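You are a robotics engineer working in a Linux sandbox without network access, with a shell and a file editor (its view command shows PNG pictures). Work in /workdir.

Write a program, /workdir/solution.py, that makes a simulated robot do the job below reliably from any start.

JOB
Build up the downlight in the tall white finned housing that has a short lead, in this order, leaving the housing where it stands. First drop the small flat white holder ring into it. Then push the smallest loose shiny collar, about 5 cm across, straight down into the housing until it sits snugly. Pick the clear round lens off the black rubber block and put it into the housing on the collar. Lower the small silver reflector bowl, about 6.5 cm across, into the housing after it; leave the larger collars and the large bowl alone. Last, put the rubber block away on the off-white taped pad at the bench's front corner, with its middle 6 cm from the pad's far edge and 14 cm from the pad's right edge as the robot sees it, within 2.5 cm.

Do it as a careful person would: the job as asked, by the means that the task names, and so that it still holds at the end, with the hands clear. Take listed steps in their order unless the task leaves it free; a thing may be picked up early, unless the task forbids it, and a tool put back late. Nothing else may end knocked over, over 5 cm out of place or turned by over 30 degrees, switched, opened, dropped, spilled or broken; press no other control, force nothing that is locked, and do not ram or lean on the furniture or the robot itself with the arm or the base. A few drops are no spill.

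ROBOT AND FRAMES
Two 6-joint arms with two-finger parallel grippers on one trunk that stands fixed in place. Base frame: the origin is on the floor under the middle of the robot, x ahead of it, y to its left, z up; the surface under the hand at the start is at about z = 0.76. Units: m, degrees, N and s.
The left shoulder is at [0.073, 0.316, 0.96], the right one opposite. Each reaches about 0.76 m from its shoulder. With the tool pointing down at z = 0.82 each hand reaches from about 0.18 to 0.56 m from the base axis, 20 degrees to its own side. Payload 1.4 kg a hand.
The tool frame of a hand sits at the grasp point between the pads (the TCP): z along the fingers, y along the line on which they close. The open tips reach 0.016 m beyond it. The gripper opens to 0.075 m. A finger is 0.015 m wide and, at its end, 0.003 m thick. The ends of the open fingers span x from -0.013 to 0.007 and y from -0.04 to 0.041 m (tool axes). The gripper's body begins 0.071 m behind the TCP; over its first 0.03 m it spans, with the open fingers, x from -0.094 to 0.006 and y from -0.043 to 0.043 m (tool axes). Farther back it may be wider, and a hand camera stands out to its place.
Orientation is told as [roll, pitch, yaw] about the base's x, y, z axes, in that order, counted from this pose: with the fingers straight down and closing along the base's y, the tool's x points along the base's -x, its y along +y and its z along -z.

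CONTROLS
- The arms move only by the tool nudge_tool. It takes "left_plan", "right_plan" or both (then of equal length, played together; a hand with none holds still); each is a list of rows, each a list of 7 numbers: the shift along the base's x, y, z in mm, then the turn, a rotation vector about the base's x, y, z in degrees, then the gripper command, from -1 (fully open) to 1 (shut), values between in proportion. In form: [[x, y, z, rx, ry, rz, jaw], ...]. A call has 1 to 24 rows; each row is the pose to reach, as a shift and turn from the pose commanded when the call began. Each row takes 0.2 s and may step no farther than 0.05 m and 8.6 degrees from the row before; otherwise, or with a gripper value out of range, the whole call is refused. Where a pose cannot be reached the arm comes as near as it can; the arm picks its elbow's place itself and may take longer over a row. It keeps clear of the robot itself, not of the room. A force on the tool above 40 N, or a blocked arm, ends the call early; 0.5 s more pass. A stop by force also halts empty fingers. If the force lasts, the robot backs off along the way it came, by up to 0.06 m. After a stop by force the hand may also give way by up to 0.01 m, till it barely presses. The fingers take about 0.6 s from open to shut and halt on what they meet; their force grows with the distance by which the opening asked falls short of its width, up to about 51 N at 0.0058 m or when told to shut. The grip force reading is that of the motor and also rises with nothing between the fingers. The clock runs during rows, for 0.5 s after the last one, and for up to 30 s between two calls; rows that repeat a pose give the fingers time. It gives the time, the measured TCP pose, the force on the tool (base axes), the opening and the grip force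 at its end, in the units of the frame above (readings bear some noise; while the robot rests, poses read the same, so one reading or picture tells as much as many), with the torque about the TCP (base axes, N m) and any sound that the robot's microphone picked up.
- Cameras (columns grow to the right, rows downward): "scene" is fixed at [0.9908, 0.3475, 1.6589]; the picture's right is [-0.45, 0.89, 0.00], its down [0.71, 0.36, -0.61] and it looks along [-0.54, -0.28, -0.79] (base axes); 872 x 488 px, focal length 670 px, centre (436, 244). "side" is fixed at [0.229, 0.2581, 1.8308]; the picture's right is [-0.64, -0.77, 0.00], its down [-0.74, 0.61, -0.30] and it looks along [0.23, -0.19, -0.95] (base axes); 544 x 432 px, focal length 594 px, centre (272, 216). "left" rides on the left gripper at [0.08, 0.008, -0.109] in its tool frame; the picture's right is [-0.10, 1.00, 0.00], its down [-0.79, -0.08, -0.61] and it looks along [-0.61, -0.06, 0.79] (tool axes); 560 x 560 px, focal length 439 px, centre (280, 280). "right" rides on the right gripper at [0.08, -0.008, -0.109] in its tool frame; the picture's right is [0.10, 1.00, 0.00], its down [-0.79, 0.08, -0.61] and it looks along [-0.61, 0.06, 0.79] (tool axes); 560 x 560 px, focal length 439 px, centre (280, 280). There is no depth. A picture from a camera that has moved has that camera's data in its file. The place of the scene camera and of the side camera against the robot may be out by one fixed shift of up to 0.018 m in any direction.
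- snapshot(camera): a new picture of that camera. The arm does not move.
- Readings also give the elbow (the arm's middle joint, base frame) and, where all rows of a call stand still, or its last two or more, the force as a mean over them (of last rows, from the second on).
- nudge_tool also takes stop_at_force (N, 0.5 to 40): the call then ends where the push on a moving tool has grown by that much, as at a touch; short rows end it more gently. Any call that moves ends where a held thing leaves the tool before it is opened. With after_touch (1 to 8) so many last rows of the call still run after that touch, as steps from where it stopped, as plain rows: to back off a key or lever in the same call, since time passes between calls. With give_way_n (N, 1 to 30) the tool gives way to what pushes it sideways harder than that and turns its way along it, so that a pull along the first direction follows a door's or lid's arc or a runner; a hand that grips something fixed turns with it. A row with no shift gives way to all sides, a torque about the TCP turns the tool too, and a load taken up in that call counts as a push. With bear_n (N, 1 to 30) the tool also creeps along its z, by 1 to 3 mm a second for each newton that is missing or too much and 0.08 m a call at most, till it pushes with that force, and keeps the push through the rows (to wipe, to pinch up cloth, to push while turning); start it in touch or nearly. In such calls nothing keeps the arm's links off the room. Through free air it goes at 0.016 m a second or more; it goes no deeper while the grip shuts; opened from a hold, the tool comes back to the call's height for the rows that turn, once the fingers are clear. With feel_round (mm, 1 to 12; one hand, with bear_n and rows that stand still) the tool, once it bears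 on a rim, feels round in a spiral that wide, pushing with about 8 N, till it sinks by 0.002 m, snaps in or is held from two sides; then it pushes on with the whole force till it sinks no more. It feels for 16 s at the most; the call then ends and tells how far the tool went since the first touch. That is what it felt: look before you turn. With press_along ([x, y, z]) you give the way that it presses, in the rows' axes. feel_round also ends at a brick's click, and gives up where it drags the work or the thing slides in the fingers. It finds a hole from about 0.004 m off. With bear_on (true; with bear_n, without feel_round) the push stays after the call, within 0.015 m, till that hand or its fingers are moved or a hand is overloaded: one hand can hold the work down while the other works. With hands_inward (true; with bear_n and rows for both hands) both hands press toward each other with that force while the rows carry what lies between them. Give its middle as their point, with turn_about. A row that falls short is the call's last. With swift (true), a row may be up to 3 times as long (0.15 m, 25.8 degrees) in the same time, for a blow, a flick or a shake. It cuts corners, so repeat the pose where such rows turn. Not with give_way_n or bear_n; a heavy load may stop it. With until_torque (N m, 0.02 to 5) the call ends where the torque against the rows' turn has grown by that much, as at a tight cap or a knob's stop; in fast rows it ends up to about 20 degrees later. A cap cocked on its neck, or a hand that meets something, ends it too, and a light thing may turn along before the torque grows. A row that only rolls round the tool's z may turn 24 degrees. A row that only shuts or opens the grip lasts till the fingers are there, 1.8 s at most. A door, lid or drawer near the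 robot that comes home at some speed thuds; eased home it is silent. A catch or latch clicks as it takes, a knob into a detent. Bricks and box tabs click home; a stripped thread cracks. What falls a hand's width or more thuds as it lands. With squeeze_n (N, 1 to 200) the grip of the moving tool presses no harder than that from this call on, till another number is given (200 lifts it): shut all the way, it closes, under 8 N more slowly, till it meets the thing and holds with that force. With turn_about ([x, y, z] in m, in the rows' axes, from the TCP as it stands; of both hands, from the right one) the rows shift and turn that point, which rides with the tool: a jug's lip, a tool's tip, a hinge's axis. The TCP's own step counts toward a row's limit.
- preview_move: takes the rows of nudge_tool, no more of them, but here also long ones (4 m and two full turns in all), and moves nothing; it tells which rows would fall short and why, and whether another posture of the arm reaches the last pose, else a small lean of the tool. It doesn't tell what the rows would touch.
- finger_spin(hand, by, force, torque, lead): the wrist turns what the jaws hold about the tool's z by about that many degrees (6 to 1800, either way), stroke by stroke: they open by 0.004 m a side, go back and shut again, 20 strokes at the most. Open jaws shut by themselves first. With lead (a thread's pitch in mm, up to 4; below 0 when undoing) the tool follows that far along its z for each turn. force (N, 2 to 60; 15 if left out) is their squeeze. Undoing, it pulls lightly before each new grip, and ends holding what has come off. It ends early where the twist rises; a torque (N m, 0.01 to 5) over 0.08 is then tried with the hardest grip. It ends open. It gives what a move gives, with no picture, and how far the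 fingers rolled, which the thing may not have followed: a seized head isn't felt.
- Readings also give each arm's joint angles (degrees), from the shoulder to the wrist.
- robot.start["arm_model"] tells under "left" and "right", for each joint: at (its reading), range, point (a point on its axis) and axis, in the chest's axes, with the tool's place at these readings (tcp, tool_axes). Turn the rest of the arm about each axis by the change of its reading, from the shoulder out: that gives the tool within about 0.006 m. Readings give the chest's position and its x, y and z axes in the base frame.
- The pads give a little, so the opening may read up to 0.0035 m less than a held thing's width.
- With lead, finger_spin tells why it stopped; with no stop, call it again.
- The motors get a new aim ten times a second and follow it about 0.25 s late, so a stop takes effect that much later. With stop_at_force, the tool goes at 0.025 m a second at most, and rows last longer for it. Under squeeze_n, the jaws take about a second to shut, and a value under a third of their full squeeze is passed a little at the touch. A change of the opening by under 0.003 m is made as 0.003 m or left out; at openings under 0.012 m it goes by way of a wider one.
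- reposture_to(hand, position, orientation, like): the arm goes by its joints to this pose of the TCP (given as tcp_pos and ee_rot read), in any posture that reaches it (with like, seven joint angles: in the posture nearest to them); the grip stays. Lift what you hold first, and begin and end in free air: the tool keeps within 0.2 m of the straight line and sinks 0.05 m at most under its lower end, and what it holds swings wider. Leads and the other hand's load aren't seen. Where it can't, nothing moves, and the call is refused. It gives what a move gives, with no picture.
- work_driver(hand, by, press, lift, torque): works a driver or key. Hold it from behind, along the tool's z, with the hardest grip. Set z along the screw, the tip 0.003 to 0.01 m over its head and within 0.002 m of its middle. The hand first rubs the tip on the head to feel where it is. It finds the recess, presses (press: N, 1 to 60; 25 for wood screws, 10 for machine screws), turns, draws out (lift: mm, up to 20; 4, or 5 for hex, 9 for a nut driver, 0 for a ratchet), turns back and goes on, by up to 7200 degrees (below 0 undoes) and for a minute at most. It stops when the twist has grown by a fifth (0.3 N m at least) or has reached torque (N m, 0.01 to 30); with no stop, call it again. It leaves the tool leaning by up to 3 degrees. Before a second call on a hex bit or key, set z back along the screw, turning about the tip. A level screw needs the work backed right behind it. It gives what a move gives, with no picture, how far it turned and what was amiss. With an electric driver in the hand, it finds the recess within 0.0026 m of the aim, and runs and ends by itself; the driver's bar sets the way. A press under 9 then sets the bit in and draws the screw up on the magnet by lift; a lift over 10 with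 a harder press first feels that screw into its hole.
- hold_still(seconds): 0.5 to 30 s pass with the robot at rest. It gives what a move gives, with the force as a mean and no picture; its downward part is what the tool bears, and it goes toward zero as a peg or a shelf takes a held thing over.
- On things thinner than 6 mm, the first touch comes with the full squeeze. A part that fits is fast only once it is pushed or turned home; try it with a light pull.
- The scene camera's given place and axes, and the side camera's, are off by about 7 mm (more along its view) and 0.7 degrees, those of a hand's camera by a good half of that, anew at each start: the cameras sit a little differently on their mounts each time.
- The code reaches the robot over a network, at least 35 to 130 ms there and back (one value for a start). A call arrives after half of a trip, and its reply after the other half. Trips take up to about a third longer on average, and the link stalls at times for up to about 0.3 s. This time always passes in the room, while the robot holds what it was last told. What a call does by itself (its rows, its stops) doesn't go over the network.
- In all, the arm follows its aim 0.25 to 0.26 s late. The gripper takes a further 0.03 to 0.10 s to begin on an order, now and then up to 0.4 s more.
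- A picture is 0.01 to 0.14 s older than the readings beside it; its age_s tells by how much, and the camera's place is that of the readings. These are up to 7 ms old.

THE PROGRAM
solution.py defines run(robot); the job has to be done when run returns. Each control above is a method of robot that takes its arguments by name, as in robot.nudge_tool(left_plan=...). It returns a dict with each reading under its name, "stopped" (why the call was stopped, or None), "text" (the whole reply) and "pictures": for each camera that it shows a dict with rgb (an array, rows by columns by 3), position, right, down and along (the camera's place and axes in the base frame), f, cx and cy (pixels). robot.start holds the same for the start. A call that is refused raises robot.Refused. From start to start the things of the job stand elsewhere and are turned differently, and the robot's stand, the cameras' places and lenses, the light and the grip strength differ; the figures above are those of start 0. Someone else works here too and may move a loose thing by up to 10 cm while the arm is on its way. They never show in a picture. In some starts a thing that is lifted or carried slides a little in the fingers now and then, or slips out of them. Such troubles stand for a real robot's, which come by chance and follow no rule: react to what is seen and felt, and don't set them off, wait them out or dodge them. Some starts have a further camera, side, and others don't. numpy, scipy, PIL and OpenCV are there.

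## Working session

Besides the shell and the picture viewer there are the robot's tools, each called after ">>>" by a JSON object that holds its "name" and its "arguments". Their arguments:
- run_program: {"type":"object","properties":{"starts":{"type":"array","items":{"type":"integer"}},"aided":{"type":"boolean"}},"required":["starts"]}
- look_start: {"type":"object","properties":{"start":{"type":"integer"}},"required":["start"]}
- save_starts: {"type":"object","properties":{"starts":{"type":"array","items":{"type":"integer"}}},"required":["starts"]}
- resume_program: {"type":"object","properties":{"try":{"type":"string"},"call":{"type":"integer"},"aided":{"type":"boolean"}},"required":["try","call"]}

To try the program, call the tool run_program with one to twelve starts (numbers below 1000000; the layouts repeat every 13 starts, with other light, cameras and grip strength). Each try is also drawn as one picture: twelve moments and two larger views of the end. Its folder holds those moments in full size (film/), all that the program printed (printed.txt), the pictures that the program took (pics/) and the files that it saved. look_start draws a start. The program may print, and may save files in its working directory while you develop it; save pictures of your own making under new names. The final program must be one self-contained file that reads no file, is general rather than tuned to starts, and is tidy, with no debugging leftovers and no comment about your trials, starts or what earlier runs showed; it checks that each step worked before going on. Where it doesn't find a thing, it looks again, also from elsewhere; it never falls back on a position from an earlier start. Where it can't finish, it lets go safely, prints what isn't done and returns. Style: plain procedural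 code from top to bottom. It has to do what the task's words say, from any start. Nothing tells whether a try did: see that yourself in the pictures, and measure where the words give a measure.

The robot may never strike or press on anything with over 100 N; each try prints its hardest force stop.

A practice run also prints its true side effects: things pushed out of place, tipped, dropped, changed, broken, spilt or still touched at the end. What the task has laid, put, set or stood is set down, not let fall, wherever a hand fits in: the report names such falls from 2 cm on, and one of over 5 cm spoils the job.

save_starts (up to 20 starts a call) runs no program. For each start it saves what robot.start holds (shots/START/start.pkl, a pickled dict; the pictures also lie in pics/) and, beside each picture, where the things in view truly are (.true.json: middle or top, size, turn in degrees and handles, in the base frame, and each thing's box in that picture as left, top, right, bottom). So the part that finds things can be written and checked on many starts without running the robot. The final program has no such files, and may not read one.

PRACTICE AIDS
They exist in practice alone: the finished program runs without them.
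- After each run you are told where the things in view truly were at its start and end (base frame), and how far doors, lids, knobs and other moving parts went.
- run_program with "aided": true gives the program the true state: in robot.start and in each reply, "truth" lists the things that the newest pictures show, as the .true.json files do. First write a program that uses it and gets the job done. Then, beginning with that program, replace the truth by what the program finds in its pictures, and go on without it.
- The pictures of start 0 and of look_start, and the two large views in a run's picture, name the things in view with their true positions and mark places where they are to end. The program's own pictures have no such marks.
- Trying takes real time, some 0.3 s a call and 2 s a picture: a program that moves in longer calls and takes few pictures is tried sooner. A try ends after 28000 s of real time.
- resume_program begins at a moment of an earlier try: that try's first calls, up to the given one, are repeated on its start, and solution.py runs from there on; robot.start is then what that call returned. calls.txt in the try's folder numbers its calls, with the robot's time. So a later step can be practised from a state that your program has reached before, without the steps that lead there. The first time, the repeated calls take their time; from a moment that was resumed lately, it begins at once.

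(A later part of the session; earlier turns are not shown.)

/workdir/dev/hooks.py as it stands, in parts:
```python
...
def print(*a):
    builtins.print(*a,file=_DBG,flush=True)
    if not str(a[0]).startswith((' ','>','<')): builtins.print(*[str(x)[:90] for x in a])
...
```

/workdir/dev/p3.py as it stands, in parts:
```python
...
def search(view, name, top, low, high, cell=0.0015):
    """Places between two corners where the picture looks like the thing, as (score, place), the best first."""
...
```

```bash
cd /workdir; cat > dev/t56.py <<'E'
import re,glob,sys,numpy as np
np.set_printoptions(precision=1,suppress=True,linewidth=200)
num=lambda s:np.array([float(x) for x in re.findall(r'-?\d+\.?\d*',s)])
R=[];K=[]
for d in sorted(glob.glob('/workdir/runs/09[5-9]_start*/dbg.txt')+glob.glob('/workdir/runs/1*_start*/dbg.txt')):
    L=open(d).read().split('\n')
    k=[i for i,l in enumerate(L) if l.startswith('  release collar')]
    if not k: continue
    k=k[-1]; top,off=num(L[k])[:3],num(L[k])[3:6]
    r=[x for x in L[:k] if 'confirm housing' in x][-1]; rim=num(r[r.index('housing'):])[:3]
    m=re.search(r"TRUE \[\('collar', \[([^]]*)\], (\d+), \[([^]]*)\].*\('housing', \[([^]]*)\]",L[k+1])
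    if not m: continue
    true=(num(m[1])-num(m[4]))*1e3+[0,0,14-33.5]
    u=rim[:2]-[73,316]; dist=np.linalg.norm(u); u=np.r_[u/dist,0]; v=np.cross([0,0,1],u)
    gap=float(re.search(r'gap ([\d.]+)/',[x for x in L[:k] if x.startswith('      .')][-1])[1])
    sl=[x for x in L[:k] if 'see_load collar' in x]; q=num(sl[-1][sl[-1].index('q '):])[0]
    e=top-rim-true
    R.append((dist,gap,off@u,off@v,off[2],e@u,e@v,e[2],q)); K.append(d.split('/')[-2])
R=np.array(R); print(len(R),'dist gap offu offv offz eu ev ez q'); print(R.mean(0),R.std(0)); np.set_printoptions(precision=2); print(np.corrcoef(R.T)[5:8]); np.set_printoptions(precision=1)
for k,r in zip(K,R): print(k,r)
E
python3 dev/t56.py
```

```text
40 dist gap offu offv offz eu ev ez q
[554.4  33.6  -1.6   0.    8.7  -0.2   0.1   0.7   0.6] [45.3  0.3  1.2  0.4  1.   1.   0.8  0.6  0.1]
[[-0.19 -0.07  0.38 -0.02  0.01  1.   -0.16 -0.03  0.18]
 [ 0.06 -0.14  0.03  0.5   0.22 -0.16  1.    0.27 -0.11]
 [-0.07  0.02  0.14  0.3   0.6  -0.03  0.27  1.   -0.06]]
095_start177 [561.1  33.9  -0.5   0.4   8.4   0.5   0.4   0.2   0.9]
095_start178 [558.9  33.3  -1.    0.8  10.3  -1.1   1.4   1.5   0.4]
095_start179 [516.6  33.2  -2.7   0.1   9.6   0.   -0.6   0.5   0.8]
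095_start180 [502.8  33.9  -0.7  -0.3   8.    0.6   0.2   0.9   0.8]
095_start181 [528.3  33.1  -1.4   0.4   9.1   0.8   0.4   1.    0.7]
095_start182 [589.9  33.5  -2.   -0.1   9.1   2.1  -1.1   0.7   0.8]
096_start183 [524.3  33.6  -0.9  -0.1   8.9   1.6   0.9   1.2   0.7]
096_start184 [486.9  33.5   0.2  -0.3   8.5  -0.   -0.7   0.5   0.8]
096_start185 [449.2  33.9   0.7   0.    8.8  -0.3   0.7   1.1   0.9]
096_start186 [572.7  34.   -1.5   0.3   7.3   0.2  -0.3   0.5   0.6]
096_start187 [554.9  33.1  -0.3   0.2  10.    0.8   0.4   1.1   0.6]
096_start188 [603.8  33.4  -3.3   0.7  10.6  -2.3   0.9   1.6   0.6]
097_start195 [590.6  33.7  -2.3   0.1   8.3   1.   -0.4   0.4   0.7]
097_start198 [449.5  34.   -1.7  -0.1   7.4  -0.8  -1.2   0.7   0.9]
097_start199 [572.8  33.4  -1.1   0.2   9.2   0.8   0.1   0.6   0.5]
097_start201 [603.3  33.7  -1.4   0.2   9.3  -0.7   0.8   0.9   0.5]
097_start214 [601.7  34.3  -1.6  -0.5   8.3   0.2  -0.9   0.8   0.6]
098_start195 [592.2  33.7  -3.1  -0.3   8.8  -1.2  -0.   -0.    0.5]
098_start199 [574.8  33.6  -2.9  -0.    8.8  -1.5   0.7   0.9   0.6]
098_start201 [601.5  33.7  -2.5  -0.8  10.2   0.6   0.1   1.4   0.4]
098_start208 [592.1  33.5  -3.6  -0.1   8.2  -0.1   0.1   0.7   0.5]
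098_start214 [603.3  33.7  -3.4   0.2   9.4  -1.1   1.3   1.7   0.7]
099_start221 [592.6  33.6  -2.3  -0.2   8.2  -0.1   0.3   1.4   0.7]
099_start225 [574.2  33.5  -2.2   0.2   8.5  -0.9   2.4   0.2   0.8]
099_start226 [555.6  33.8  -3.1  -0.5   8.3  -0.2  -0.5   0.2   0.7]
099_start227 [604.2  33.5  -2.8   0.    9.4  -2.    0.4   0.8   0.4]
099_start228 [597.4  33.4  -3.6  -0.6   5.9  -1.2  -0.9  -1.9   0.7]
099_start229 [562.1  33.5  -1.6  -0.2   9.2   0.2   0.5   0.8   0.6]
099_start230 [557.6  33.4  -0.5  -0.    9.1   0.2   0.   -0.3   0.6]
099_start231 [517.4  33.9   0.7   0.6   8.4  -1.2   0.4   0.7   0.6]
100_start228 [597.6  33.4  -0.9  -0.    8.8  -0.2   0.2   0.3   0.7]
100_start230 [559.   33.5  -0.7  -0.2   8.9  -0.    0.1  -0.    0.4]
100_start232 [502.6  33.3   0.5   0.5   9.6   2.2   0.2   0.9   0.6]
100_start233 [529.3  33.9  -1.3  -0.1   7.1  -0.2  -0.4   0.2   0.7]
100_start235 [525.8  33.7  -2.2   0.    7.7  -1.    1.3   0.7   0.7]
100_start236 [487.   33.7   0.3   0.2   9.5  -1.   -0.3   1.8   0.9]
100_start237 [449.2  33.3  -1.   -0.3   8.2   0.2   0.1   0.4   0.5]
100_start238 [576.5  33.3  -1.5  -0.2   6.8  -1.4  -0.8   0.9   0.5]
100_start241 [596.5  33.5  -2.4  -0.5  11.2  -1.2  -1.5   1.2   0.6]
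100_start243 [559.1  33.7  -1.2   0.7   7.9   0.6   0.3   0.6   0.6]
```

```bash
cd /workdir; cat dev/mk.sh; wc -l dev/p*.py; grep -n "def sink_loose" -A75 dev/p4.py
```

```text
cd /workdir; cat dev/p1.py dev/p2.py dev/p3.py dev/p4.py > dev/full.py; cat dev/full.py dev/hooks.py "$@" > solution.py; python3 -m py_compile solution.py
   148 dev/p1.py
   143 dev/p1_v10.py
   143 dev/p1_v11.py
   143 dev/p1_v12.py
   129 dev/p1_v3.py
   129 dev/p1_v4.py
   137 dev/p1_v5.py
   138 dev/p1_v6.py
   143 dev/p1_v7.py
   143 dev/p1_v8.py
   143 dev/p1_v9.py
   231 dev/p2.py
   228 dev/p2_v10.py
   228 dev/p2_v11.py
   231 dev/p2_v12.py
   173 dev/p2_v2.py
   193 dev/p2_v3.py
   193 dev/p2_v4.py
   197 dev/p2_v5.py
   218 dev/p2_v6.py
   228 dev/p2_v7.py
   228 dev/p2_v8.py
   228 dev/p2_v9.py
   322 dev/p3.py
   248 dev/p3_v1.py
   303 dev/p3_v10.py
   303 dev/p3_v11.py
   303 dev/p3_v12.py
   274 dev/p3_v2.py
   275 dev/p3_v3.py
   275 dev/p3_v4.py
   294 dev/p3_v5.py
   294 dev/p3_v6.py
   299 dev/p3_v7.py
   299 dev/p3_v8.py
   299 dev/p3_v9.py
   581 dev/p4.py
   401 dev/p4_v1.py
   543 dev/p4_v10.py
   556 dev/p4_v11.py
   561 dev/p4_v12.py
   403 dev/p4_v2.py
   452 dev/p4_v3.py
   455 dev/p4_v4.py
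   484 dev/p4_v5.py
   484 dev/p4_v6.py
   499 dev/p4_v7.py
   498 dev/p4_v8.py
   521 dev/p4_v9.py
    26 dev/pairs.py
     8 dev/peek.py
 14375 total
311:def sink_loose(arm, site, aside, within):
312-    """Takes a part with play down to its seat, or as far as the fingers fit, and centres it there by the camera."""
313-    load, (tip, rotation) = arm["load"], tip_pose(arm)
314-    thing, offset = THINGS[load["name"]], rotation @ load["offset"]
315-    depth = min(thing["seat"] + offset[2] - thing.get("clear", 0.0),
316-                depth_that_fits(max(thing["loosen"], thing["grip"][3]), rotation, aside - offset, 0.002))
317-    move(arm, tip * FLAT + (site["places"]["housing"][2] - depth + 0.003) * UP, rotation)
318-    # Joints that still strain toward their aims would shift as the fingers open.
319-    relax(arm)
320-    for attempt in range(12):
321-        if not see_rim(arm, site, hand_view(arm), 0.008):
322-            return False
323-        rim = site["places"]["housing"]
324-        miss, above = (rim + aside - waist(arm)) * FLAT, tip_pose(arm)[0][2] - rim[2] + depth
325-        if abs(above - 0.001) > 0.003 + 0.0004 * attempt:
326-            trim(arm, miss - above * UP)
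327-            relax(arm)
328-        elif np.linalg.norm(miss) > within * (1 + attempt / 6):
329-            trim(arm, miss)
330-        else:
331-            return True
332-    return False
333-
334-
335-def sink_close(arm, site, aside):
336-    """Takes a part that barely fits down to its seat. Returns whether it got there.
337-
338-    Its low edge dips into the mouth and is drawn back against the wall, which centres it. Then it is levelled.
339-    """
340-    load, rim = arm["load"], site["places"]["housing"]
341-    for _ in range(3):
342-        if waist(arm)[2] > rim[2] + 0.0075:
343-            trim(arm, rim + 0.0065 * UP + aside - waist(arm))
344-    trim(arm, (rim - 0.004 * aside / np.linalg.norm(aside) - waist(arm)) * FLAT)
345-    for _ in range(2):
346-        if waist(arm)[2] > rim[2] - 0.007:
347-            trim(arm, (rim[2] - 0.011 - waist(arm)[2]) * UP)
348-    if waist(arm)[2] > rim[2] - 0.007:
349-        return False
350-    facing = tip_pose(arm)[1]
351-    level = turn(turn_onto(facing @ load["axis"], UP)) @ facing
352-    seat = rim - THINGS[load["name"]]["seat"] * UP - level @ load["offset"]
353-    move(arm, seat + 0.014 * UP, level)
354-    trim(arm, seat + 0.002 * UP - tip_pose(arm)[0])
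355-    touch_down(arm, seat[2] - 0.006)
356-    return tip_pose(arm)[0][2] < seat[2] + 0.0045
357-
358-
359-def put_in(arm, site, name):
360-    """Takes the held part down into the housing, lets it go there and draws the fingers out."""
361-    for swerve in SWERVES:
362-        if name == "reflector":
363-            aside = 0.0025 * turn([0, 0, bearing(arm, site["places"]["housing"]) + swerve])[:, 0]
364-            line_up(arm, site, aside, 0.0015, DIP)
365-            sunk = sink_close(arm, site, aside)
366-        else:
367-            # The collar's skirt has to pass over the ring, wherever that lies, and has little play round it.
368-            farthest, within = (0.006, 0.0005) if name == "collar" else (0.002, 0.001)
369-            line_up(arm, site, np.zeros(3), 0.0025)
370-            sunk = sink_loose(arm, site, clipped(site["aside"], farthest), within)
371-        if not holds(arm, name):
372-            raise RuntimeError(f"the {name} is no longer in the fingers")
373-        if sunk:
374-            if name == "lens":
375-                # It has to land softly to stay on the collar's narrow top.
376-                (tip, rotation), rim = tip_pose(arm), site["places"]["housing"]
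377-                touch_down(arm, rim[2] + 0.002 - depth_that_fits(THINGS[name]["loosen"], rotation, tip - rim, 0.0))
378-            release(arm, THINGS[name]["loosen"])
379-            if name == "ring":
380-                set_gap(arm, 0.0)
381-                if reading(arm, "finger_gap") > 0.01:
382-                    set_gap(arm, THINGS[name]["loosen"])
383-            rise(arm, site["places"]["housing"][2] + 0.015)
384-            return
385-    raise RuntimeError(f"the {name} would not go into the housing")
386-
```

```bash
cd /workdir; cat dev/p1.py dev/p2.py
```

```text
"""Builds up the downlight (ring, collar, lens, reflector) and puts the rubber block away on the pad.

The fixed cameras propose where things are; the hand's camera confirms and measures them by fitting their outlines.
A thing's place is the middle of its top. The hand's place is the point between the ends of its fingers.
"""
from contextlib import suppress

import cv2
import numpy as np
from scipy.ndimage import map_coordinates, maximum_filter
from scipy.spatial.transform import Rotation

BENCH = 0.76
TRAVEL = BENCH + 0.115
UP = np.array([0.0, 0.0, 1.0])
FLAT = np.array([1.0, 1.0, 0.0])

# The arm. A rotation is counted from "fingers down, closing along y", like the robot's own readings.
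TOOL_DOWN = np.diag([-1.0, 1.0, -1.0])
JOINTS = [0, 1, 3, 4, 5, 6]
TIP = np.array([-0.005, 0.0, -0.016])
FULL_GAP = 0.075
# For each joint: degrees by which it trails its aim, degrees lost when a short move reverses, and N m per degree.
LAG = np.array([0.24, 0.9, 0.33, 0.38, 0.42, 0.28])
PLAY = np.array([0.0, 0.0, 0.0, 0.2, 0.65, 0.0])
STIFFNESS = np.array([1.4, 1.4, 1.4, 0.175, 0.175, 0.175])
LEAST_BEND, MOST_BEND = 24.0, 150.0
REACH = 0.665
# The tilt at which the wedge of the fingers stands symmetric.
UPRIGHT = 23
# Sections through a finger, in tool axes: z, x of its sloping edge, thickness.
FINGER = np.array([(0.016, 0.001, 0.0025), (-0.006, -0.021, 0.007), (-0.024, -0.039, 0.015), (-0.052, -0.075, 0.029)])

# The things. circles: radius, height from the top, and whether the picture gets lighter outward (1), darker (-1) or either (0).
# underside: the circles that show when it lies the other way up.
# solid: heights and radii of a body that hides parts of the circles.
# looks: weighted cues for the coarse search, each on a band of some radius, height and width.
# grip: depth of the fingertips under the top, opening to go in with, opening to ask for, opening when it holds.
#   The collar and the reflector are held from inside, by spreading the fingers.
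# ahead: how far outward of its middle it is gripped, which lets the leaning fingers go deeper into the housing.
# squeeze: the limit on the grip's force. loosen: the opening that lets it go inside the housing.
# seat: how far under the housing's rim the top of the part comes to lie. astray: how far off the middle it may lie there.
# clear: how far over its seat it is centred, so that it doesn't drag the part below along.
THINGS = {
    "housing": dict(
        height=0.067, radius=0.047, circles=[(0.0461, 0.0, -1), (0.0359, 0.0, 1)],
        looks=[("edge", 0.0461, 0.0, 0.0012, -0.6), ("edge", 0.0359, 0.0, 0.0012, 0.6)]),
    "ring": dict(
        height=0.003, radius=0.019, circles=[(0.019, 0.0, -1), (0.0088, 0.0, 1)], underside=[(0.019, 0.0, -1), (0.0064, 0.0, 1)],
        looks=[("edge", 0.019, 0.0, 0.0009, -0.65), ("edge", 0.0088, 0.0, 0.0009, 0.4), ("busy", 0.03, 0.0, 0.003, -0.4)],
        grip=(0.0045, 0.052, 0.0, 0.0365), squeeze=15, loosen=0.041, seat=0.049, astray=0.007),
    "collar": dict(
        height=0.028, radius=0.0265, circles=[(0.025, -0.0134, 1), (0.0077, 0.0, 0)],
        solid=[(-0.0134, 0.019), (0.0, 0.0105)],
        looks=[("edge", 0.0245, -0.0134, 0.0009, 0.3), ("edge", 0.0077, 0.0, 0.0009, 0.3),
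               ("edge", 0.0275, -0.0134, 0.0009, -0.18), ("busy", 0.016, -0.0134, 0.005, 0.68),
               ("busy", 0.038, -0.0134, 0.003, -0.36)],
        grip=(0.0075, 0.03, 0.041, 0.033), ahead=0.0015, squeeze=200, loosen=0.029, seat=0.024, clear=0.009, astray=0.003),
    "lens": dict(
        height=0.003, radius=0.0225, circles=[(0.0211, 0.0, 1), (0.0223, -0.0004, -1), (0.0223, -0.0019, -1)],
        solid=[(-0.0004, 0.0221)],
        looks=[("edge", 0.0228, 0.0, 0.0009, -1.15), ("busy", 0.008, 0.0, 0.005, -0.25), ("busy", 0.034, 0.0, 0.003, -0.14)],
        grip=(0.004, 0.058, 0.0, 0.0435), ahead=0.0035, squeeze=15, loosen=0.047, seat=0.021),
    "reflector": dict(
        height=0.025, radius=0.035, circles=[(0.0322, -0.0219, 1), (0.0343, -0.0223, -1), (0.0213, 0.0, 0), (0.0235, 0.0, 0)],
        solid=[(-0.02, 0.0305), (-0.01, 0.0285), (0.0, 0.0225)],
        looks=[("edge", 0.0345, -0.0221, 0.0009, -0.26), ("edge", 0.0213, 0.0, 0.0009, 0.6),
               ("edge", 0.031, -0.0221, 0.0009, 0.48), ("busy", 0.046, -0.0221, 0.003, -0.14)],
        grip=(0.0115, 0.02, 0.041, 0.0298), squeeze=200, loosen=0.02, seat=0.007),
    "block": dict(
        height=0.024, radius=0.034,
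        looks=[("dark", 0.008, -0.012, 0.007, 1.3), ("dark", 0.056, -0.012, 0.005, -1.3),
               ("busy", 0.06, -0.012, 0.005, -0.7)],
        grip=(0.013, 0.06, 0.0, 0.0286), squeeze=15),
}
PARTS = ["ring", "collar", "lens", "reflector"]
BLOCK = np.array([0.06, 0.03, 0.024])
# Two thin posts stand on the collar. Spread between them, the fingers are slim enough to take it down to its seat.
POSTS_APART, POST_RADIUS = 0.0464, 0.00175
CONE_PLAY = 0.0025
MOUTH = 0.0358
PAD = np.array([0.26, 0.31])
PAD_TOP = BENCH + 0.002
FROM_PAD_EDGES = np.array([-0.06, 0.14, 0.0])

TRIES = 10
# The reflector enters the mouth with its near edge lowered by DIP degrees. Each try lowers a slightly different point of it.
DIP = 12
SWERVES = (0, 18, -18, 9, -9, 18)
PUSHES = (5, 11, 17)
WORK_AREA = np.array([0.2, -0.42]), np.array([0.8, 0.7])
# Where the hand looks next when a thing isn't found: bearing from its shoulder toward the other arm, and distance.
OUTLOOKS = [None, (-15, 0.5), (15, 0.55), (35, 0.55), (30, 0.38), (-5, 0.38), (-40, 0.45), (0, 0.66), (25, 0.66)]


# ---------------------------------------------------------------- geometry

def turn(vector):
    return cv2.Rodrigues(np.radians(np.array(vector, float)))[0]


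def turn_between(a, b):
    return Rotation.from_matrix(b @ a.T).as_rotvec(degrees=True)


def turn_onto(a, b):
    """The shortest turn from one direction to another."""
    axis = np.cross(a, b)
    return axis / (np.linalg.norm(axis) + 1e-12) * np.degrees(np.arctan2(np.linalg.norm(axis), a @ b))


def attitude(yaw, tilt):
    """The hand turned by yaw, its fingers pointing outward by tilt."""
    return turn([0, 0, yaw]) @ turn([0, -tilt, 0])


def level_distance(a, b):
    return float(np.hypot(a[0] - b[0], a[1] - b[1]))


def clipped(vector, length):
    return vector * min(1.0, length / (np.linalg.norm(vector) + 1e-9))


def ring_of(count):
    angles = np.arange(count) * 2 * np.pi / count
    return np.stack([np.cos(angles), np.sin(angles), 0 * angles], 1)


def box(*sides):
    return np.stack(np.meshgrid(*sides), -1).reshape(-1, 3)


def finger_corners(sections, gap, side):
    return np.array([(x, side * (gap / 2 + y), z) for z, sloping, thick in sections
                     for x in (sloping, 0.007) for y in (0, thick)])


def hand_points(gap, rotation):
    """Points on the fingers, the gripper's body and the camera, measured from the fingertips."""
    depths = np.arange(0.016, -0.052, -0.001)
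    sections = np.stack([np.interp(-depths, -FINGER[:, 0], column) for column in FINGER.T], 1)
    body = box(np.linspace(-0.094, 0.01, 6), np.linspace(-0.075, 0.075, 9), [-0.068])
    camera = box(np.linspace(0.055, 0.11, 4), np.linspace(-0.035, 0.035, 5), [-0.093, -0.125])
    points = np.vstack([finger_corners(sections, gap, -1), finger_corners(sections, gap, 1), body, camera])
    return (points @ TOOL_DOWN - TIP) @ rotation.T


# ---------------------------------------------------------------- the arms

def new_arm(robot, side):
    """lean: how the hand truly stands against its reading. mount: where its camera truly sits."""
    arm = dict(robot=robot, side=side, model=robot.start["arm_model"][side], reply=robot.start,
               chest=np.array(robot.start["chest position"]), lean=np.eye(3), mount=np.zeros(3), calibrated=False,
               lag=np.array([LAG, LAG]), way=np.zeros(6), most_bend=MOST_BEND, load=None)
    view, (position, rotation) = as_view(robot.start["pictures"][side]), read_pose(arm)
    arm.update(shoulder=arm["chest"] + arm["model"]["point"][0], aim=joint_angles(arm),
               camera=(view["axes"] @ (position - view["position"]), view["axes"] @ rotation))
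    return arm


def reading(arm, name):
    return np.array(arm["reply"][arm["side"] + "_" + name], float)


def read_pose(arm):
    return reading(arm, "tcp_pos"), Rotation.from_euler("xyz", reading(arm, "ee_rot"), degrees=True).as_matrix()


def tip_pose(arm):
    position, rotation = read_pose(arm)
    rotation = arm["lean"] @ rotation
    return position + rotation @ TIP, rotation


def bearing(arm, point):
    return np.degrees(np.arctan2(point[1] - arm["shoulder"][1], point[0] - arm["shoulder"][0]))


def forward(arm, angles):
    """The TCP's position and rotation at these joint angles, and the Jacobian."""
    model = arm["model"]
    rotation, shift, axes, points = np.eye(3), arm["chest"], [], []
    for angle, j in zip(angles, JOINTS):
        axis, point = np.array(model["axis"][j]) / np.linalg.norm(model["axis"][j]), np.array(model["point"][j])
        axes.append(rotation @ axis)
        points.append(rotation @ point + shift)
        rotation = rotation @ turn(axis * (angle - model["at"][j]))
        shift = points[-1] - rotation @ point
    position = rotation @ model["tcp"] + shift
    jacobian = np.vstack([np.cross(axes, position - np.array(points)).T, np.array(axes).T])
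    return position, rotation @ np.array(model["tool_axes"]).T @ TOOL_DOWN, jacobian


def least_bend(arm, tip):
    """The elbow is kept from straightening. A hand that leans inward reaches farther than it reads, and needs more bend."""
    inward = arm["lean"] @ UP @ turn([0, 0, bearing(arm, tip)])[:, 0]
    return 2 * np.degrees(np.arccos(np.cos(np.radians(LEAST_BEND / 2)) - 0.5 * max(inward, 0)))


def inverse(arm, tip, rotation):
    """The joint angles that come nearest to a pose of the fingertips, and whether they reach it."""
    position, rotation = tip - rotation @ TIP, arm["lean"].T @ rotation
    limits = np.array(arm["model"]["range"])[JOINTS] + [2.0, -2.0]
    limits[2] = least_bend(arm, tip), arm["most_bend"]
    angles = np.array([bearing(arm, tip) * (1 if arm["side"] == "right" else -1), 40, 70, 50, 90, 0])
    for _ in range(30):
        at, facing, jacobian = forward(arm, angles)
        error = np.r_[position - at, 0.05 * np.radians(turn_between(facing, rotation))]
        jacobian[3:] *= 0.05
        free = np.ones(6, bool)
        for _ in range(2):
            step = np.zeros(6)
            step[free] = np.degrees(np.linalg.lstsq(jacobian[:, free], error, rcond=1e-4)[0])
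            free &= ~((angles <= limits[:, 0]) & (step < 0) | (angles >= limits[:, 1]) & (step > 0))
        if np.abs(step).max() < 0.002:
            break
        angles = np.clip(angles + step * min(1.0, 25 / np.abs(step).max()), *limits.T)
    return angles, np.linalg.norm(error) < 5e-5


def joint_angles(arm):
    """The joint readings, refined by the finer reading of the pose."""
    rounded = reading(arm, "joint angles")[JOINTS]
    at, facing, jacobian = forward(arm, rounded)
    position, rotation = read_pose(arm)
    error = np.r_[(position - at) / 1e-4, np.radians(turn_between(facing, rotation)) / 6e-4]
    jacobian = np.radians(jacobian) / np.repeat([1e-4, 6e-4], 3)[:, None]
    return rounded + np.linalg.solve(jacobian.T @ jacobian + np.eye(6) / 0.04 ** 2, jacobian.T @ error)


def drive(arm, aim):
    """Sets the joints' aims. A move that is stopped, by a knock or by a thing slipping out, raises RuntimeError."""
    position, rotation, _ = forward(arm, aim)
    try:
        arm["reply"] = arm["robot"].reposture_to(
            hand=arm["side"], position=position.tolist(), like=np.insert(aim, 2, 0.0).tolist(),
            orientation=Rotation.from_matrix(rotation).as_euler("xyz", degrees=True).tolist())
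    except arm["robot"].Refused:
        if aim[2] > 135:
            # The folded arm comes too near to the robot itself.
            arm["most_bend"] = aim[2] - 4
        raise
    arm["aim"] = joint_angles(arm) if arm["reply"]["stopped"] else aim
    if arm["reply"]["stopped"]:
        raise RuntimeError(arm["reply"]["stopped"])


def shift_joints(arm, change, fine=False):
    """Turns the joints, aiming each beyond its goal by the lag that its friction has shown so far.

    In a fine move the wrist's joints, which follow closely, just have their aims shifted.
    """
    angles = joint_angles(arm)
    way = np.sign(change) * (np.abs(change) > 0.03)
    entry = (way > 0).astype(int), np.arange(6)
    scale = np.array([1, level_distance(forward(arm, angles + change)[0], arm["shoulder"]) / 0.5, 1, 1, 1, 1])
    aim = np.where(fine & (PLAY > 0), arm["aim"] + change + PLAY * (way - arm["way"]) / 2,
                   angles + change + way * arm["lag"][entry] * scale)
    drive(arm, np.where(way == 0, arm["aim"], aim))
    shown = (arm["aim"] - joint_angles(arm)) * way / scale
    moved = ((joint_angles(arm) - angles) * way > 0.3) & (shown < LAG + 0.55)
    arm["lag"][entry] += 0.25 * moved * (np.maximum(shown, 0) - arm["lag"][entry])
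    arm["way"] = np.where(way == 0, arm["way"], way)


def move(arm, tip, rotation):
    shift_joints(arm, inverse(arm, tip, rotation)[0] - joint_angles(arm))


def relax(arm):
    """Takes off any push by aiming the joints at where they are."""
    drive(arm, joint_angles(arm))
    arm["way"] = np.zeros(6)


def levers(arm):
    """How far the fingertips go for a radian of each joint."""
    position, _, jacobian = forward(arm, joint_angles(arm))
    return jacobian[:3] + np.cross(jacobian[3:].T, tip_pose(arm)[0] - position).T


def trim(arm, miss):
    """A short move by the wrist alone. The shoulder joins in only where the height is to change."""
    lever, joints, change = levers(arm), [3, 4, 1] if miss[2] else [3, 4], np.zeros(6)
    change[joints] = np.linalg.solve(lever[:len(joints), joints], miss[:len(joints)])
    change *= np.abs(change) * np.linalg.norm(lever, axis=0) > 0.0004
    height = tip_pose(arm)[0][2]
    shift_joints(arm, np.degrees(change), fine=True)
    if miss[2] > 0.002 and tip_pose(arm)[0][2] - height < 0.3 * miss[2]:
        arm["lag"][0, 1] += 0.2


def settle(arm, tip, within, tries=4):
    """Trims the fingertips' place. Returns how far they stay above it, as they do when something bears them."""
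    for _ in range(tries):
        miss = tip - tip_pose(arm)[0]
        miss[2] *= abs(miss[2]) > 0.002
        if np.linalg.norm(miss) < within:
            break
        trim(arm, miss)
    return tip_pose(arm)[0][2] - tip[2]


def touch_down(arm, lowest):
    """Goes down in short steps till the hand is borne or has reached the lowest height, and takes the push off."""
    stalls = 0
    while stalls < 2 and tip_pose(arm)[0][2] > lowest:
        height = tip_pose(arm)[0][2]
        trim(arm, -(0.003 + 0.0015 * stalls) * UP)
        stalls = stalls + 1 if height - tip_pose(arm)[0][2] < 0.001 else 0
    if stalls:
        relax(arm)


def push_down(arm, force):
    """Aims the soft joints so that their torques add up to a push straight down at the fingertips."""
    torques = -force * levers(arm)[2]
    drive(arm, joint_angles(arm) + torques / STIFFNESS + np.sign(torques) * np.minimum(LAG, np.abs(torques)))


def rise(arm, height=TRAVEL):
    tip, rotation = tip_pose(arm)
    if tip[2] < height - 0.008:
        move(arm, tip * FLAT + height * UP, rotation)


def travel(arm, tip, rotation):
    """Goes to a pose by way of a height that clears everything on the bench."""
    rise(arm)
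    start, facing = tip_pose(arm)
    end, swing = tip * FLAT + max(tip[2], TRAVEL) * UP, turn_between(facing, rotation)
    legs = int(max(np.linalg.norm(end - start) / (0.08 if arm["load"] else 0.16), np.linalg.norm(swing) / 60)) + 1
    for share in np.arange(1, legs) / legs:
        angles, reached = inverse(arm, start + share * (end - start), turn(share * swing) @ facing)
        if reached or arm["load"]:
            with suppress(arm["robot"].Refused):
                shift_joints(arm, angles - joint_angles(arm))
    move(arm, end, rotation)
    if tip[2] < TRAVEL:
        move(arm, tip, rotation)


def rest(arm, shoulder):
    """Folds the arm up over its shoulder, clear of the work and of the cameras' view of it."""
    rise(arm, TRAVEL + 0.03)
    start, end = joint_angles(arm), np.array([shoulder, -28, 100, 85, 90, 0])
    for share in (0.5, 1.0):
        with suppress(arm["robot"].Refused):
            drive(arm, start + share * (end - start))


def set_gap(arm, gap, **options):
    jaw = float(np.clip(1 - 2 * gap / FULL_GAP, -1, 1))
    arm["reply"] = arm["robot"].nudge_tool(**{arm["side"] + "_plan": [[0] * 6 + [jaw]] * 4}, **options)


def least_tilt(arm, point, least=UPRIGHT):
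    """How far the fingers must point outward to work at a point."""
    yaw = bearing(arm, point)
    beyond = point + turn([0, 0, yaw]) @ [0.004, 0, 0.04]
    for tilt in range(least, 48, 2):
        angles, reached = inverse(arm, beyond, attitude(yaw, tilt))
        if reached or angles[2] > 120:
            return tilt
    return 48


def look_at(arm, point, into=False):
    """Brings a point into the hand camera's view, beside any load; into rolls the camera round to look down a bore."""
    roll, sight = (108, [0.001, 0.067, -0.073]) if into else (0, [0.03, -0.085, -0.11] if arm["load"] else [0.03, 0.0, -0.15])
    for tilt in range(12 if into else 0, 50, 3):
        rotation = attitude(bearing(arm, point), tilt) @ turn([0, 0, roll])
        angles, reached = inverse(arm, point - rotation @ sight, rotation)
        if reached and (into or angles[2] > 55):
            break
    travel(arm, point - rotation @ sight, rotation)
```

```bash
cd /workdir; sed -n 1,310p dev/p4.py
```

```text
# ---------------------------------------------------------------- finding things

def fixed_views(site):
    """New pictures from the fixed cameras, shifted to agree with what the hand has measured."""
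    views = {}
    for camera, shift in site["shifts"].items():
        views[camera] = as_view(site["robot"].snapshot(camera=camera)["pictures"][camera])
        views[camera]["position"] += shift
    return views


def levels(name):
    """The heights at which the top of a loose thing can be."""
    top = BENCH + THINGS[name]["height"]
    return [top + BLOCK[2], top] if name == "lens" else [top]


def sightings(view, name, low, high):
    """Places between two corners where a loose thing seems to stand, as (score, place), the best first."""
    hits = [hit for top in levels(name) for hit in search(view, name, top, low, high)]
    if name == "block":
        # Much else is as dark as the block, so its outline has to decide.
        depth, tilt = (0.016, 1.5) if "tcp" in view else (0.0, 0.01)
        fits = [measure_standing(view, name, place, 0.015, depth, tilt) for _, place in hits[:8]]
        hits = [(fit["quality"], fit["top"]) for fit in fits if fit["quality"] > 0.55]
    return sorted(hits, key=lambda hit: -hit[0])


def survey(site, views):
    """Lists where each thing still on the bench may be, the likeliest place first, and notes the clear cases."""
    places, taken = {}, []
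    for name in site["loose"]:
        hits = [hit for view in views for hit in sightings(view, name, *WORK_AREA)]
        places[name] = []
        for score, place in sorted(hits, key=lambda hit: -hit[0]):
            near = min(level_distance(place, site[side]["shoulder"]) for side in site["hands"][name]) < REACH
            if near and all(level_distance(place, other) > 0.035 for other in places[name] + taken):
                if score > 0.8 and not places[name]:
                    taken.append(place)
                    if name not in site["places"] or level_distance(place, site["places"][name]) > 0.025:
                        site["places"][name] = place
                places[name].append(place)
    return places


def confirm(arm, view, name, guess, span, level=True, enough=0.62):
    """Measures a standing thing from the hand. As it stands level, its seeming tilt tells how the hand leans."""
    found = measure_standing(view, name, guess, span, tilt=4.0 if level else 1.5)
    if name == "collar":
        found["yaw"] = posts_yaw(view, found["top"])
    correction = turn(-found["tilt"])
    found["top"] = view["tcp"] + correction @ (found["top"] - view["tcp"])
    # A larger thing of the same shape fits too, but seems to float above the bench.
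    floating = min(abs(found["top"][2] - top) for top in levels(name)) / np.linalg.norm(found["top"] - view["position"])
    if found["quality"] < (0.75 if name == "block" else enough) or floating > 0.17:
        return None
    if level:
        arm["lean"] = correction @ arm["lean"]
    return found


def bench_view(arm):
    """The hand's picture without what it holds."""
    view = hand_view(arm)
    if not arm["calibrated"] and view["gap"] > 0.05 and not arm["load"]:
        arm["calibrated"] = calibrate_mount(arm, view)
        view = hand_view(arm) if arm["calibrated"] else view
    return hide(view, arm["load"]["name"], load_top(arm)) if arm["load"] else view


def locate(arm, site, name):
    """Finds a thing on the bench, moving the hand to one outlook after another till it shows. None if it doesn't."""
    for outlook in OUTLOOKS:
        if outlook:
            with suppress(arm["robot"].Refused):
                look_at(arm, arm["shoulder"] * FLAT + turn([0, 0, outlook[0] * arm["inward"]]) @ [outlook[1], 0, BENCH + 0.1])
        views = list(fixed_views(site).values()) + ([bench_view(arm)] if outlook else [])
        for place in survey(site, views)[name][:2]:
            if level_distance(place, arm["shoulder"]) > REACH:
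                continue
            with suppress(arm["robot"].Refused):
                look_at(arm, place)
            view = bench_view(arm)
            hits = sightings(view, name, np.maximum(place[:2] - 0.17, WORK_AREA[0]), place[:2] + 0.17)
            for guess, span in [(near, 0.006) for _, near in hits[:2]] + [(place, 0.035)]:
                found = confirm(arm, view, name, guess, span, level=name == "housing")
                if found:
                    site["places"][name] = found["top"]
                    return found
    return None


def register(site, housing):
    """Shifts the fixed cameras so that they see the housing where the hand has measured it."""
    for camera, view in fixed_views(site).items():
        hits = search(view, "housing", levels("housing")[0], housing[:2] - 0.11, housing[:2] + 0.11)
        if hits and level_distance(hits[0][1], housing) < 0.05:
            site["shifts"][camera] = site["shifts"][camera] + (housing - hits[0][1]) * FLAT


# ---------------------------------------------------------------- picking up and setting down

def grip_attitude(arm, site, name, top, yaw, tilt, swings):
    """The attitude nearest to the wished one that the arm reaches and that keeps the hand off the other things."""
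    depth, gap = THINGS[name]["grip"][:2]
    others = [(site["places"][other], THINGS[other]["radius"]) for other in site["loose"]
              if other != name and other in site["places"]]
    options = []
    for swing in swings:
        for change in (0, -6, 6, -12, 12, 18):
            rotation = attitude(yaw + swing, tilt + change)
            points = top - depth * UP + hand_points(gap, rotation)
            room = min([np.maximum(np.hypot(*(points - place).T[:2]) - radius, points[:, 2] - place[2] - 0.008).min()
                        for place, radius in others] + [1.0])
            options.append((abs(swing) / 30 + abs(change) / 4 + max(0, 0.012 - room) * 800, rotation))
    for _, rotation in sorted(options, key=lambda option: option[0]):
        if inverse(arm, top + 0.036 * UP, rotation)[1] and inverse(arm, top - depth * UP, rotation)[1]:
            return rotation
    raise RuntimeError(f"the {name} is out of reach")


def holds(arm, name):
    return abs(reading(arm, "finger_gap") - THINGS[name]["grip"][3]) < 0.0027


def load_top(arm):
    tip, rotation = tip_pose(arm)
    return tip + rotation @ arm["load"]["offset"]


def see_load(arm, view, enough=0.4):
    """Measures how the held thing sits in the fingers: its top and its axis, both in the hand's frame."""
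    load, (tip, rotation) = arm["load"], tip_pose(arm)
    if not holds(arm, load["name"]):
        raise RuntimeError(f"the {load['name']} is no longer in the fingers")
    found = measure_held(view, load["name"], load_top(arm), rotation @ load["axis"], enough)
    if found["quality"] < 0.3:
        raise RuntimeError(f"the {load['name']} sits badly in the fingers")
    if load["name"] == "ring":
        # Taken off the bench, it sits at the very ends of the fingers. If it seems higher, it is farther along the sight.
        sight = found["top"] - view["position"]
        found["top"] = found["top"] + sight * min(0.0, tip[2] + 0.004 - found["top"][2]) / sight[2]
    load.update(offset=rotation.T @ (found["top"] - tip), axis=rotation.T @ turn(found["tilt"]) @ UP)


def see_below(arm, name, top, allowed):
    """Measures a thing that is expected right under the hand."""
    found = confirm(arm, bench_view(arm), name, top, 0.025)
    if not found or level_distance(found["top"], top) > allowed or not arm["calibrated"]:
        raise RuntimeError(f"the {name} is not to be seen under the hand")
    return found


def take(arm, site, name, found, tilt):
    """Picks a thing up, looking at it anew at each stage of the way down, and checks that it came along."""
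    depth, entry, grip, held = THINGS[name]["grip"]
    top, yaw, swings = found["top"], bearing(arm, found["top"]), (0, 20, -20, 40, -40, 65, -65, 90, -90)
    tilt = max(tilt, least_tilt(arm, top))
    on_block = name == "lens" and top[2] > BENCH + BLOCK[2] / 2 + 0.003
    set_gap(arm, max(entry, 0.052))
    if on_block:
        found = measure_standing(hide(bench_view(arm), "lens", top), "block", top - 0.003 * UP, 0.016, 0.004, 1.0)
    if name == "collar":
        travel(arm, top + 0.036 * UP, grip_attitude(arm, site, name, top, yaw, tilt, swings))
        found = see_below(arm, name, top, 0.025)
        top = found["top"]
        if found["yaw"] is None:
            raise RuntimeError("the collar's posts are not to be seen")
    if on_block or name in ("collar", "block"):
        yaw, swings = yaw + (found["yaw"] - yaw + 90) % 180 - 90, (0,) if name == "collar" else (0, 12, -12)
    rotation = grip_attitude(arm, site, name, top, yaw, tilt, swings)
    ahead, wedge = THINGS[name].get("ahead", 0.0) * np.cross(rotation[:, 1], UP), rotation @ attitude(0, -UPRIGHT) @ UP
    travel(arm, top + 0.036 * UP, rotation)
    for height, allowed in ((0.011, 0.025), (-depth, 0.012)):
        top = see_below(arm, name, top, allowed)["top"]
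        if entry < 0.052 and height > 0:
            set_gap(arm, entry)
        tip = top + ahead + height * wedge / wedge[2]
        move(arm, tip, rotation)
        settle(arm, tip, 0.002, tries=3)
    set_gap(arm, grip, squeeze_n=THINGS[name]["squeeze"])
    for _ in range(3):
        # The reflector is held from inside. The fingers taper, so their opening tells if they are deep enough to hold it firmly.
        shallow = reading(arm, "finger_gap") - held
        if name == "reflector" and 0.0015 < abs(shallow) < 0.007:
            tip = tip * FLAT + (tip_pose(arm)[0][2] - shallow) * UP
            set_gap(arm, entry)
            trim(arm, tip - tip_pose(arm)[0])
            set_gap(arm, grip)
    if not holds(arm, name):
        set_gap(arm, entry)
        raise RuntimeError(f"the fingers missed the {name}")
    tip, facing = tip_pose(arm)
    arm["load"] = dict(name=name, offset=facing.T @ (top - tip), axis=facing.T @ UP, origin=top, rotation=facing, tilt=tilt)
    move(arm, tip + 0.02 * UP, rotation)
    see_load(arm, hand_view(arm), enough=1.0)


def release(arm, gap):
    """Lets the load go. Fingers that jam against a wall close again and, if they still hold it, open a little higher."""
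    held = reading(arm, "finger_gap")
    for _ in range(4):
        set_gap(arm, gap)
        if reading(arm, "finger_gap") < min(gap - 0.0008, held + 0.006):
            set_gap(arm, held - 0.004)
        if abs(reading(arm, "finger_gap") - held) > 0.002:
            arm["load"] = None
            return
        trim(arm, 0.003 * UP)
    raise RuntimeError(f"the fingers would not let go of the {arm['load']['name']}")


def set_down(arm, top, rotation):
    load = arm["load"]
    travel(arm, top + 0.04 * UP - rotation @ load["offset"], rotation)
    see_load(arm, hand_view(arm))
    tip = top - rotation @ load["offset"]
    move(arm, tip + 0.015 * UP, rotation)
    settle(arm, tip + 0.015 * UP, 0.002, tries=2)
    touch_down(arm, tip[2] - 0.03)
    release(arm, THINGS[load["name"]]["grip"][1])
    rise(arm)


def let_go(arm):
    """Frees the hand after a mishap: what it still holds goes back to where it was taken from."""
    load = arm["load"]
    for _ in range(8):
        # Fingers that have lost their load take a while to shut.
        gap = reading(arm, "finger_gap")
        arm["reply"] = arm["robot"].hold_still(seconds=1.0)
        if abs(reading(arm, "finger_gap") - gap) < 0.0006:
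            break
    try:
        if load and abs(reading(arm, "finger_gap") - THINGS[load["name"]]["grip"][2]) > 0.0015:
            tip = load["origin"] - load["rotation"] @ load["offset"]
            if level_distance(tip, tip_pose(arm)[0]) > 0.012 or tip_pose(arm)[0][2] > tip[2] + 0.05:
                travel(arm, tip + 0.04 * UP, load["rotation"])
            touch_down(arm, tip[2] + 0.002)
            release(arm, THINGS[load["name"]]["grip"][1])
    except (RuntimeError, arm["robot"].Refused) as trouble:
        print("while setting it back:", trouble)
    arm["load"] = None
    for _ in range(3):
        with suppress(RuntimeError, arm["robot"].Refused):
            rise(arm)
            set_gap(arm, FULL_GAP)
            return


# ---------------------------------------------------------------- the housing

def depth_that_fits(gap, rotation, aside, room):
    """How far under the rim the fingertips can go, aside of its middle, while the widening fingers keep some room."""
    points = hand_points(gap, rotation) + aside * FLAT
    radii = np.hypot(*points.T[:2])
    return points[(radii > MOUTH - room) & (radii < THINGS["housing"]["radius"] + 0.008), 2].min()


def waist(arm):
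    """Where the held part is widest: the middle of its lowest circle."""
    load = arm["load"]
    return load_top(arm) + min(height for _, height, _ in THINGS[load["name"]]["circles"]) * tip_pose(arm)[1] @ load["axis"]


def see_rim(arm, site, view, span):
    """Measures the housing's rim anew. Returns whether it showed."""
    found = confirm(arm, view, "housing", site["places"]["housing"], span, enough=0.5)
    if found:
        site["places"]["housing"] = found["top"]
    return bool(found)


def line_up(arm, site, aside, within, dip=0):
    """Brings the held part just over the housing's mouth: centred but for aside, and level but for a dip away from aside."""
    load, rotation = arm["load"], None
    height, dipped = THINGS[load["name"]]["height"], turn(dip * np.cross(aside, UP) / (np.linalg.norm(aside) + 1e-9))
    hover = height + THINGS[load["name"]]["radius"] * np.radians(dip) + 0.006
    for _ in range(12):
        if rotation is None:
            rim = site["places"]["housing"]
            rotation = usual = dipped @ attitude(bearing(arm, rim), least_tilt(arm, rim, load["tilt"] + dip) - dip)
            travel(arm, rim + (hover + 0.01) * UP - rotation @ load["offset"], rotation)
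        view = hand_view(arm)
        see_load(arm, view)
        if not see_rim(arm, site, hide(view, load["name"], load_top(arm)), 0.02):
            if not locate(arm, site, "housing"):
                raise RuntimeError("the housing is not to be seen")
            rotation = None
            continue
        (tip, facing), rim = tip_pose(arm), site["places"]["housing"]
        righting = turn_onto(facing @ load["axis"], dipped @ UP)
        miss = (rim + aside - waist(arm)) * FLAT + (rim[2] + hover - load_top(arm)[2]) * UP
        righted, askew = turn(righting) @ facing, np.linalg.norm(righting) / (2 if height < 0.01 else 1)
        if askew > 4 and np.linalg.norm(turn_between(usual, righted)) < 25 and inverse(arm, tip + 0.01 * UP, righted)[1]:
            rotation = righted
            move(arm, rim + (hover + 0.004) * UP - rotation @ load["offset"], rotation)
        elif askew > 8:
            raise RuntimeError(f"the {load['name']} hangs askew")
        elif np.linalg.norm(miss) > 0.012:
            move(arm, tip + miss, rotation)
        elif not -0.005 < miss[2] < 0.003:
            trim(arm, miss)
        elif np.hypot(*miss[:2]) > within:
            trim(arm, miss * FLAT)
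        else:
            return
    raise RuntimeError(f"the {load['name']} would not line up with the housing")
```

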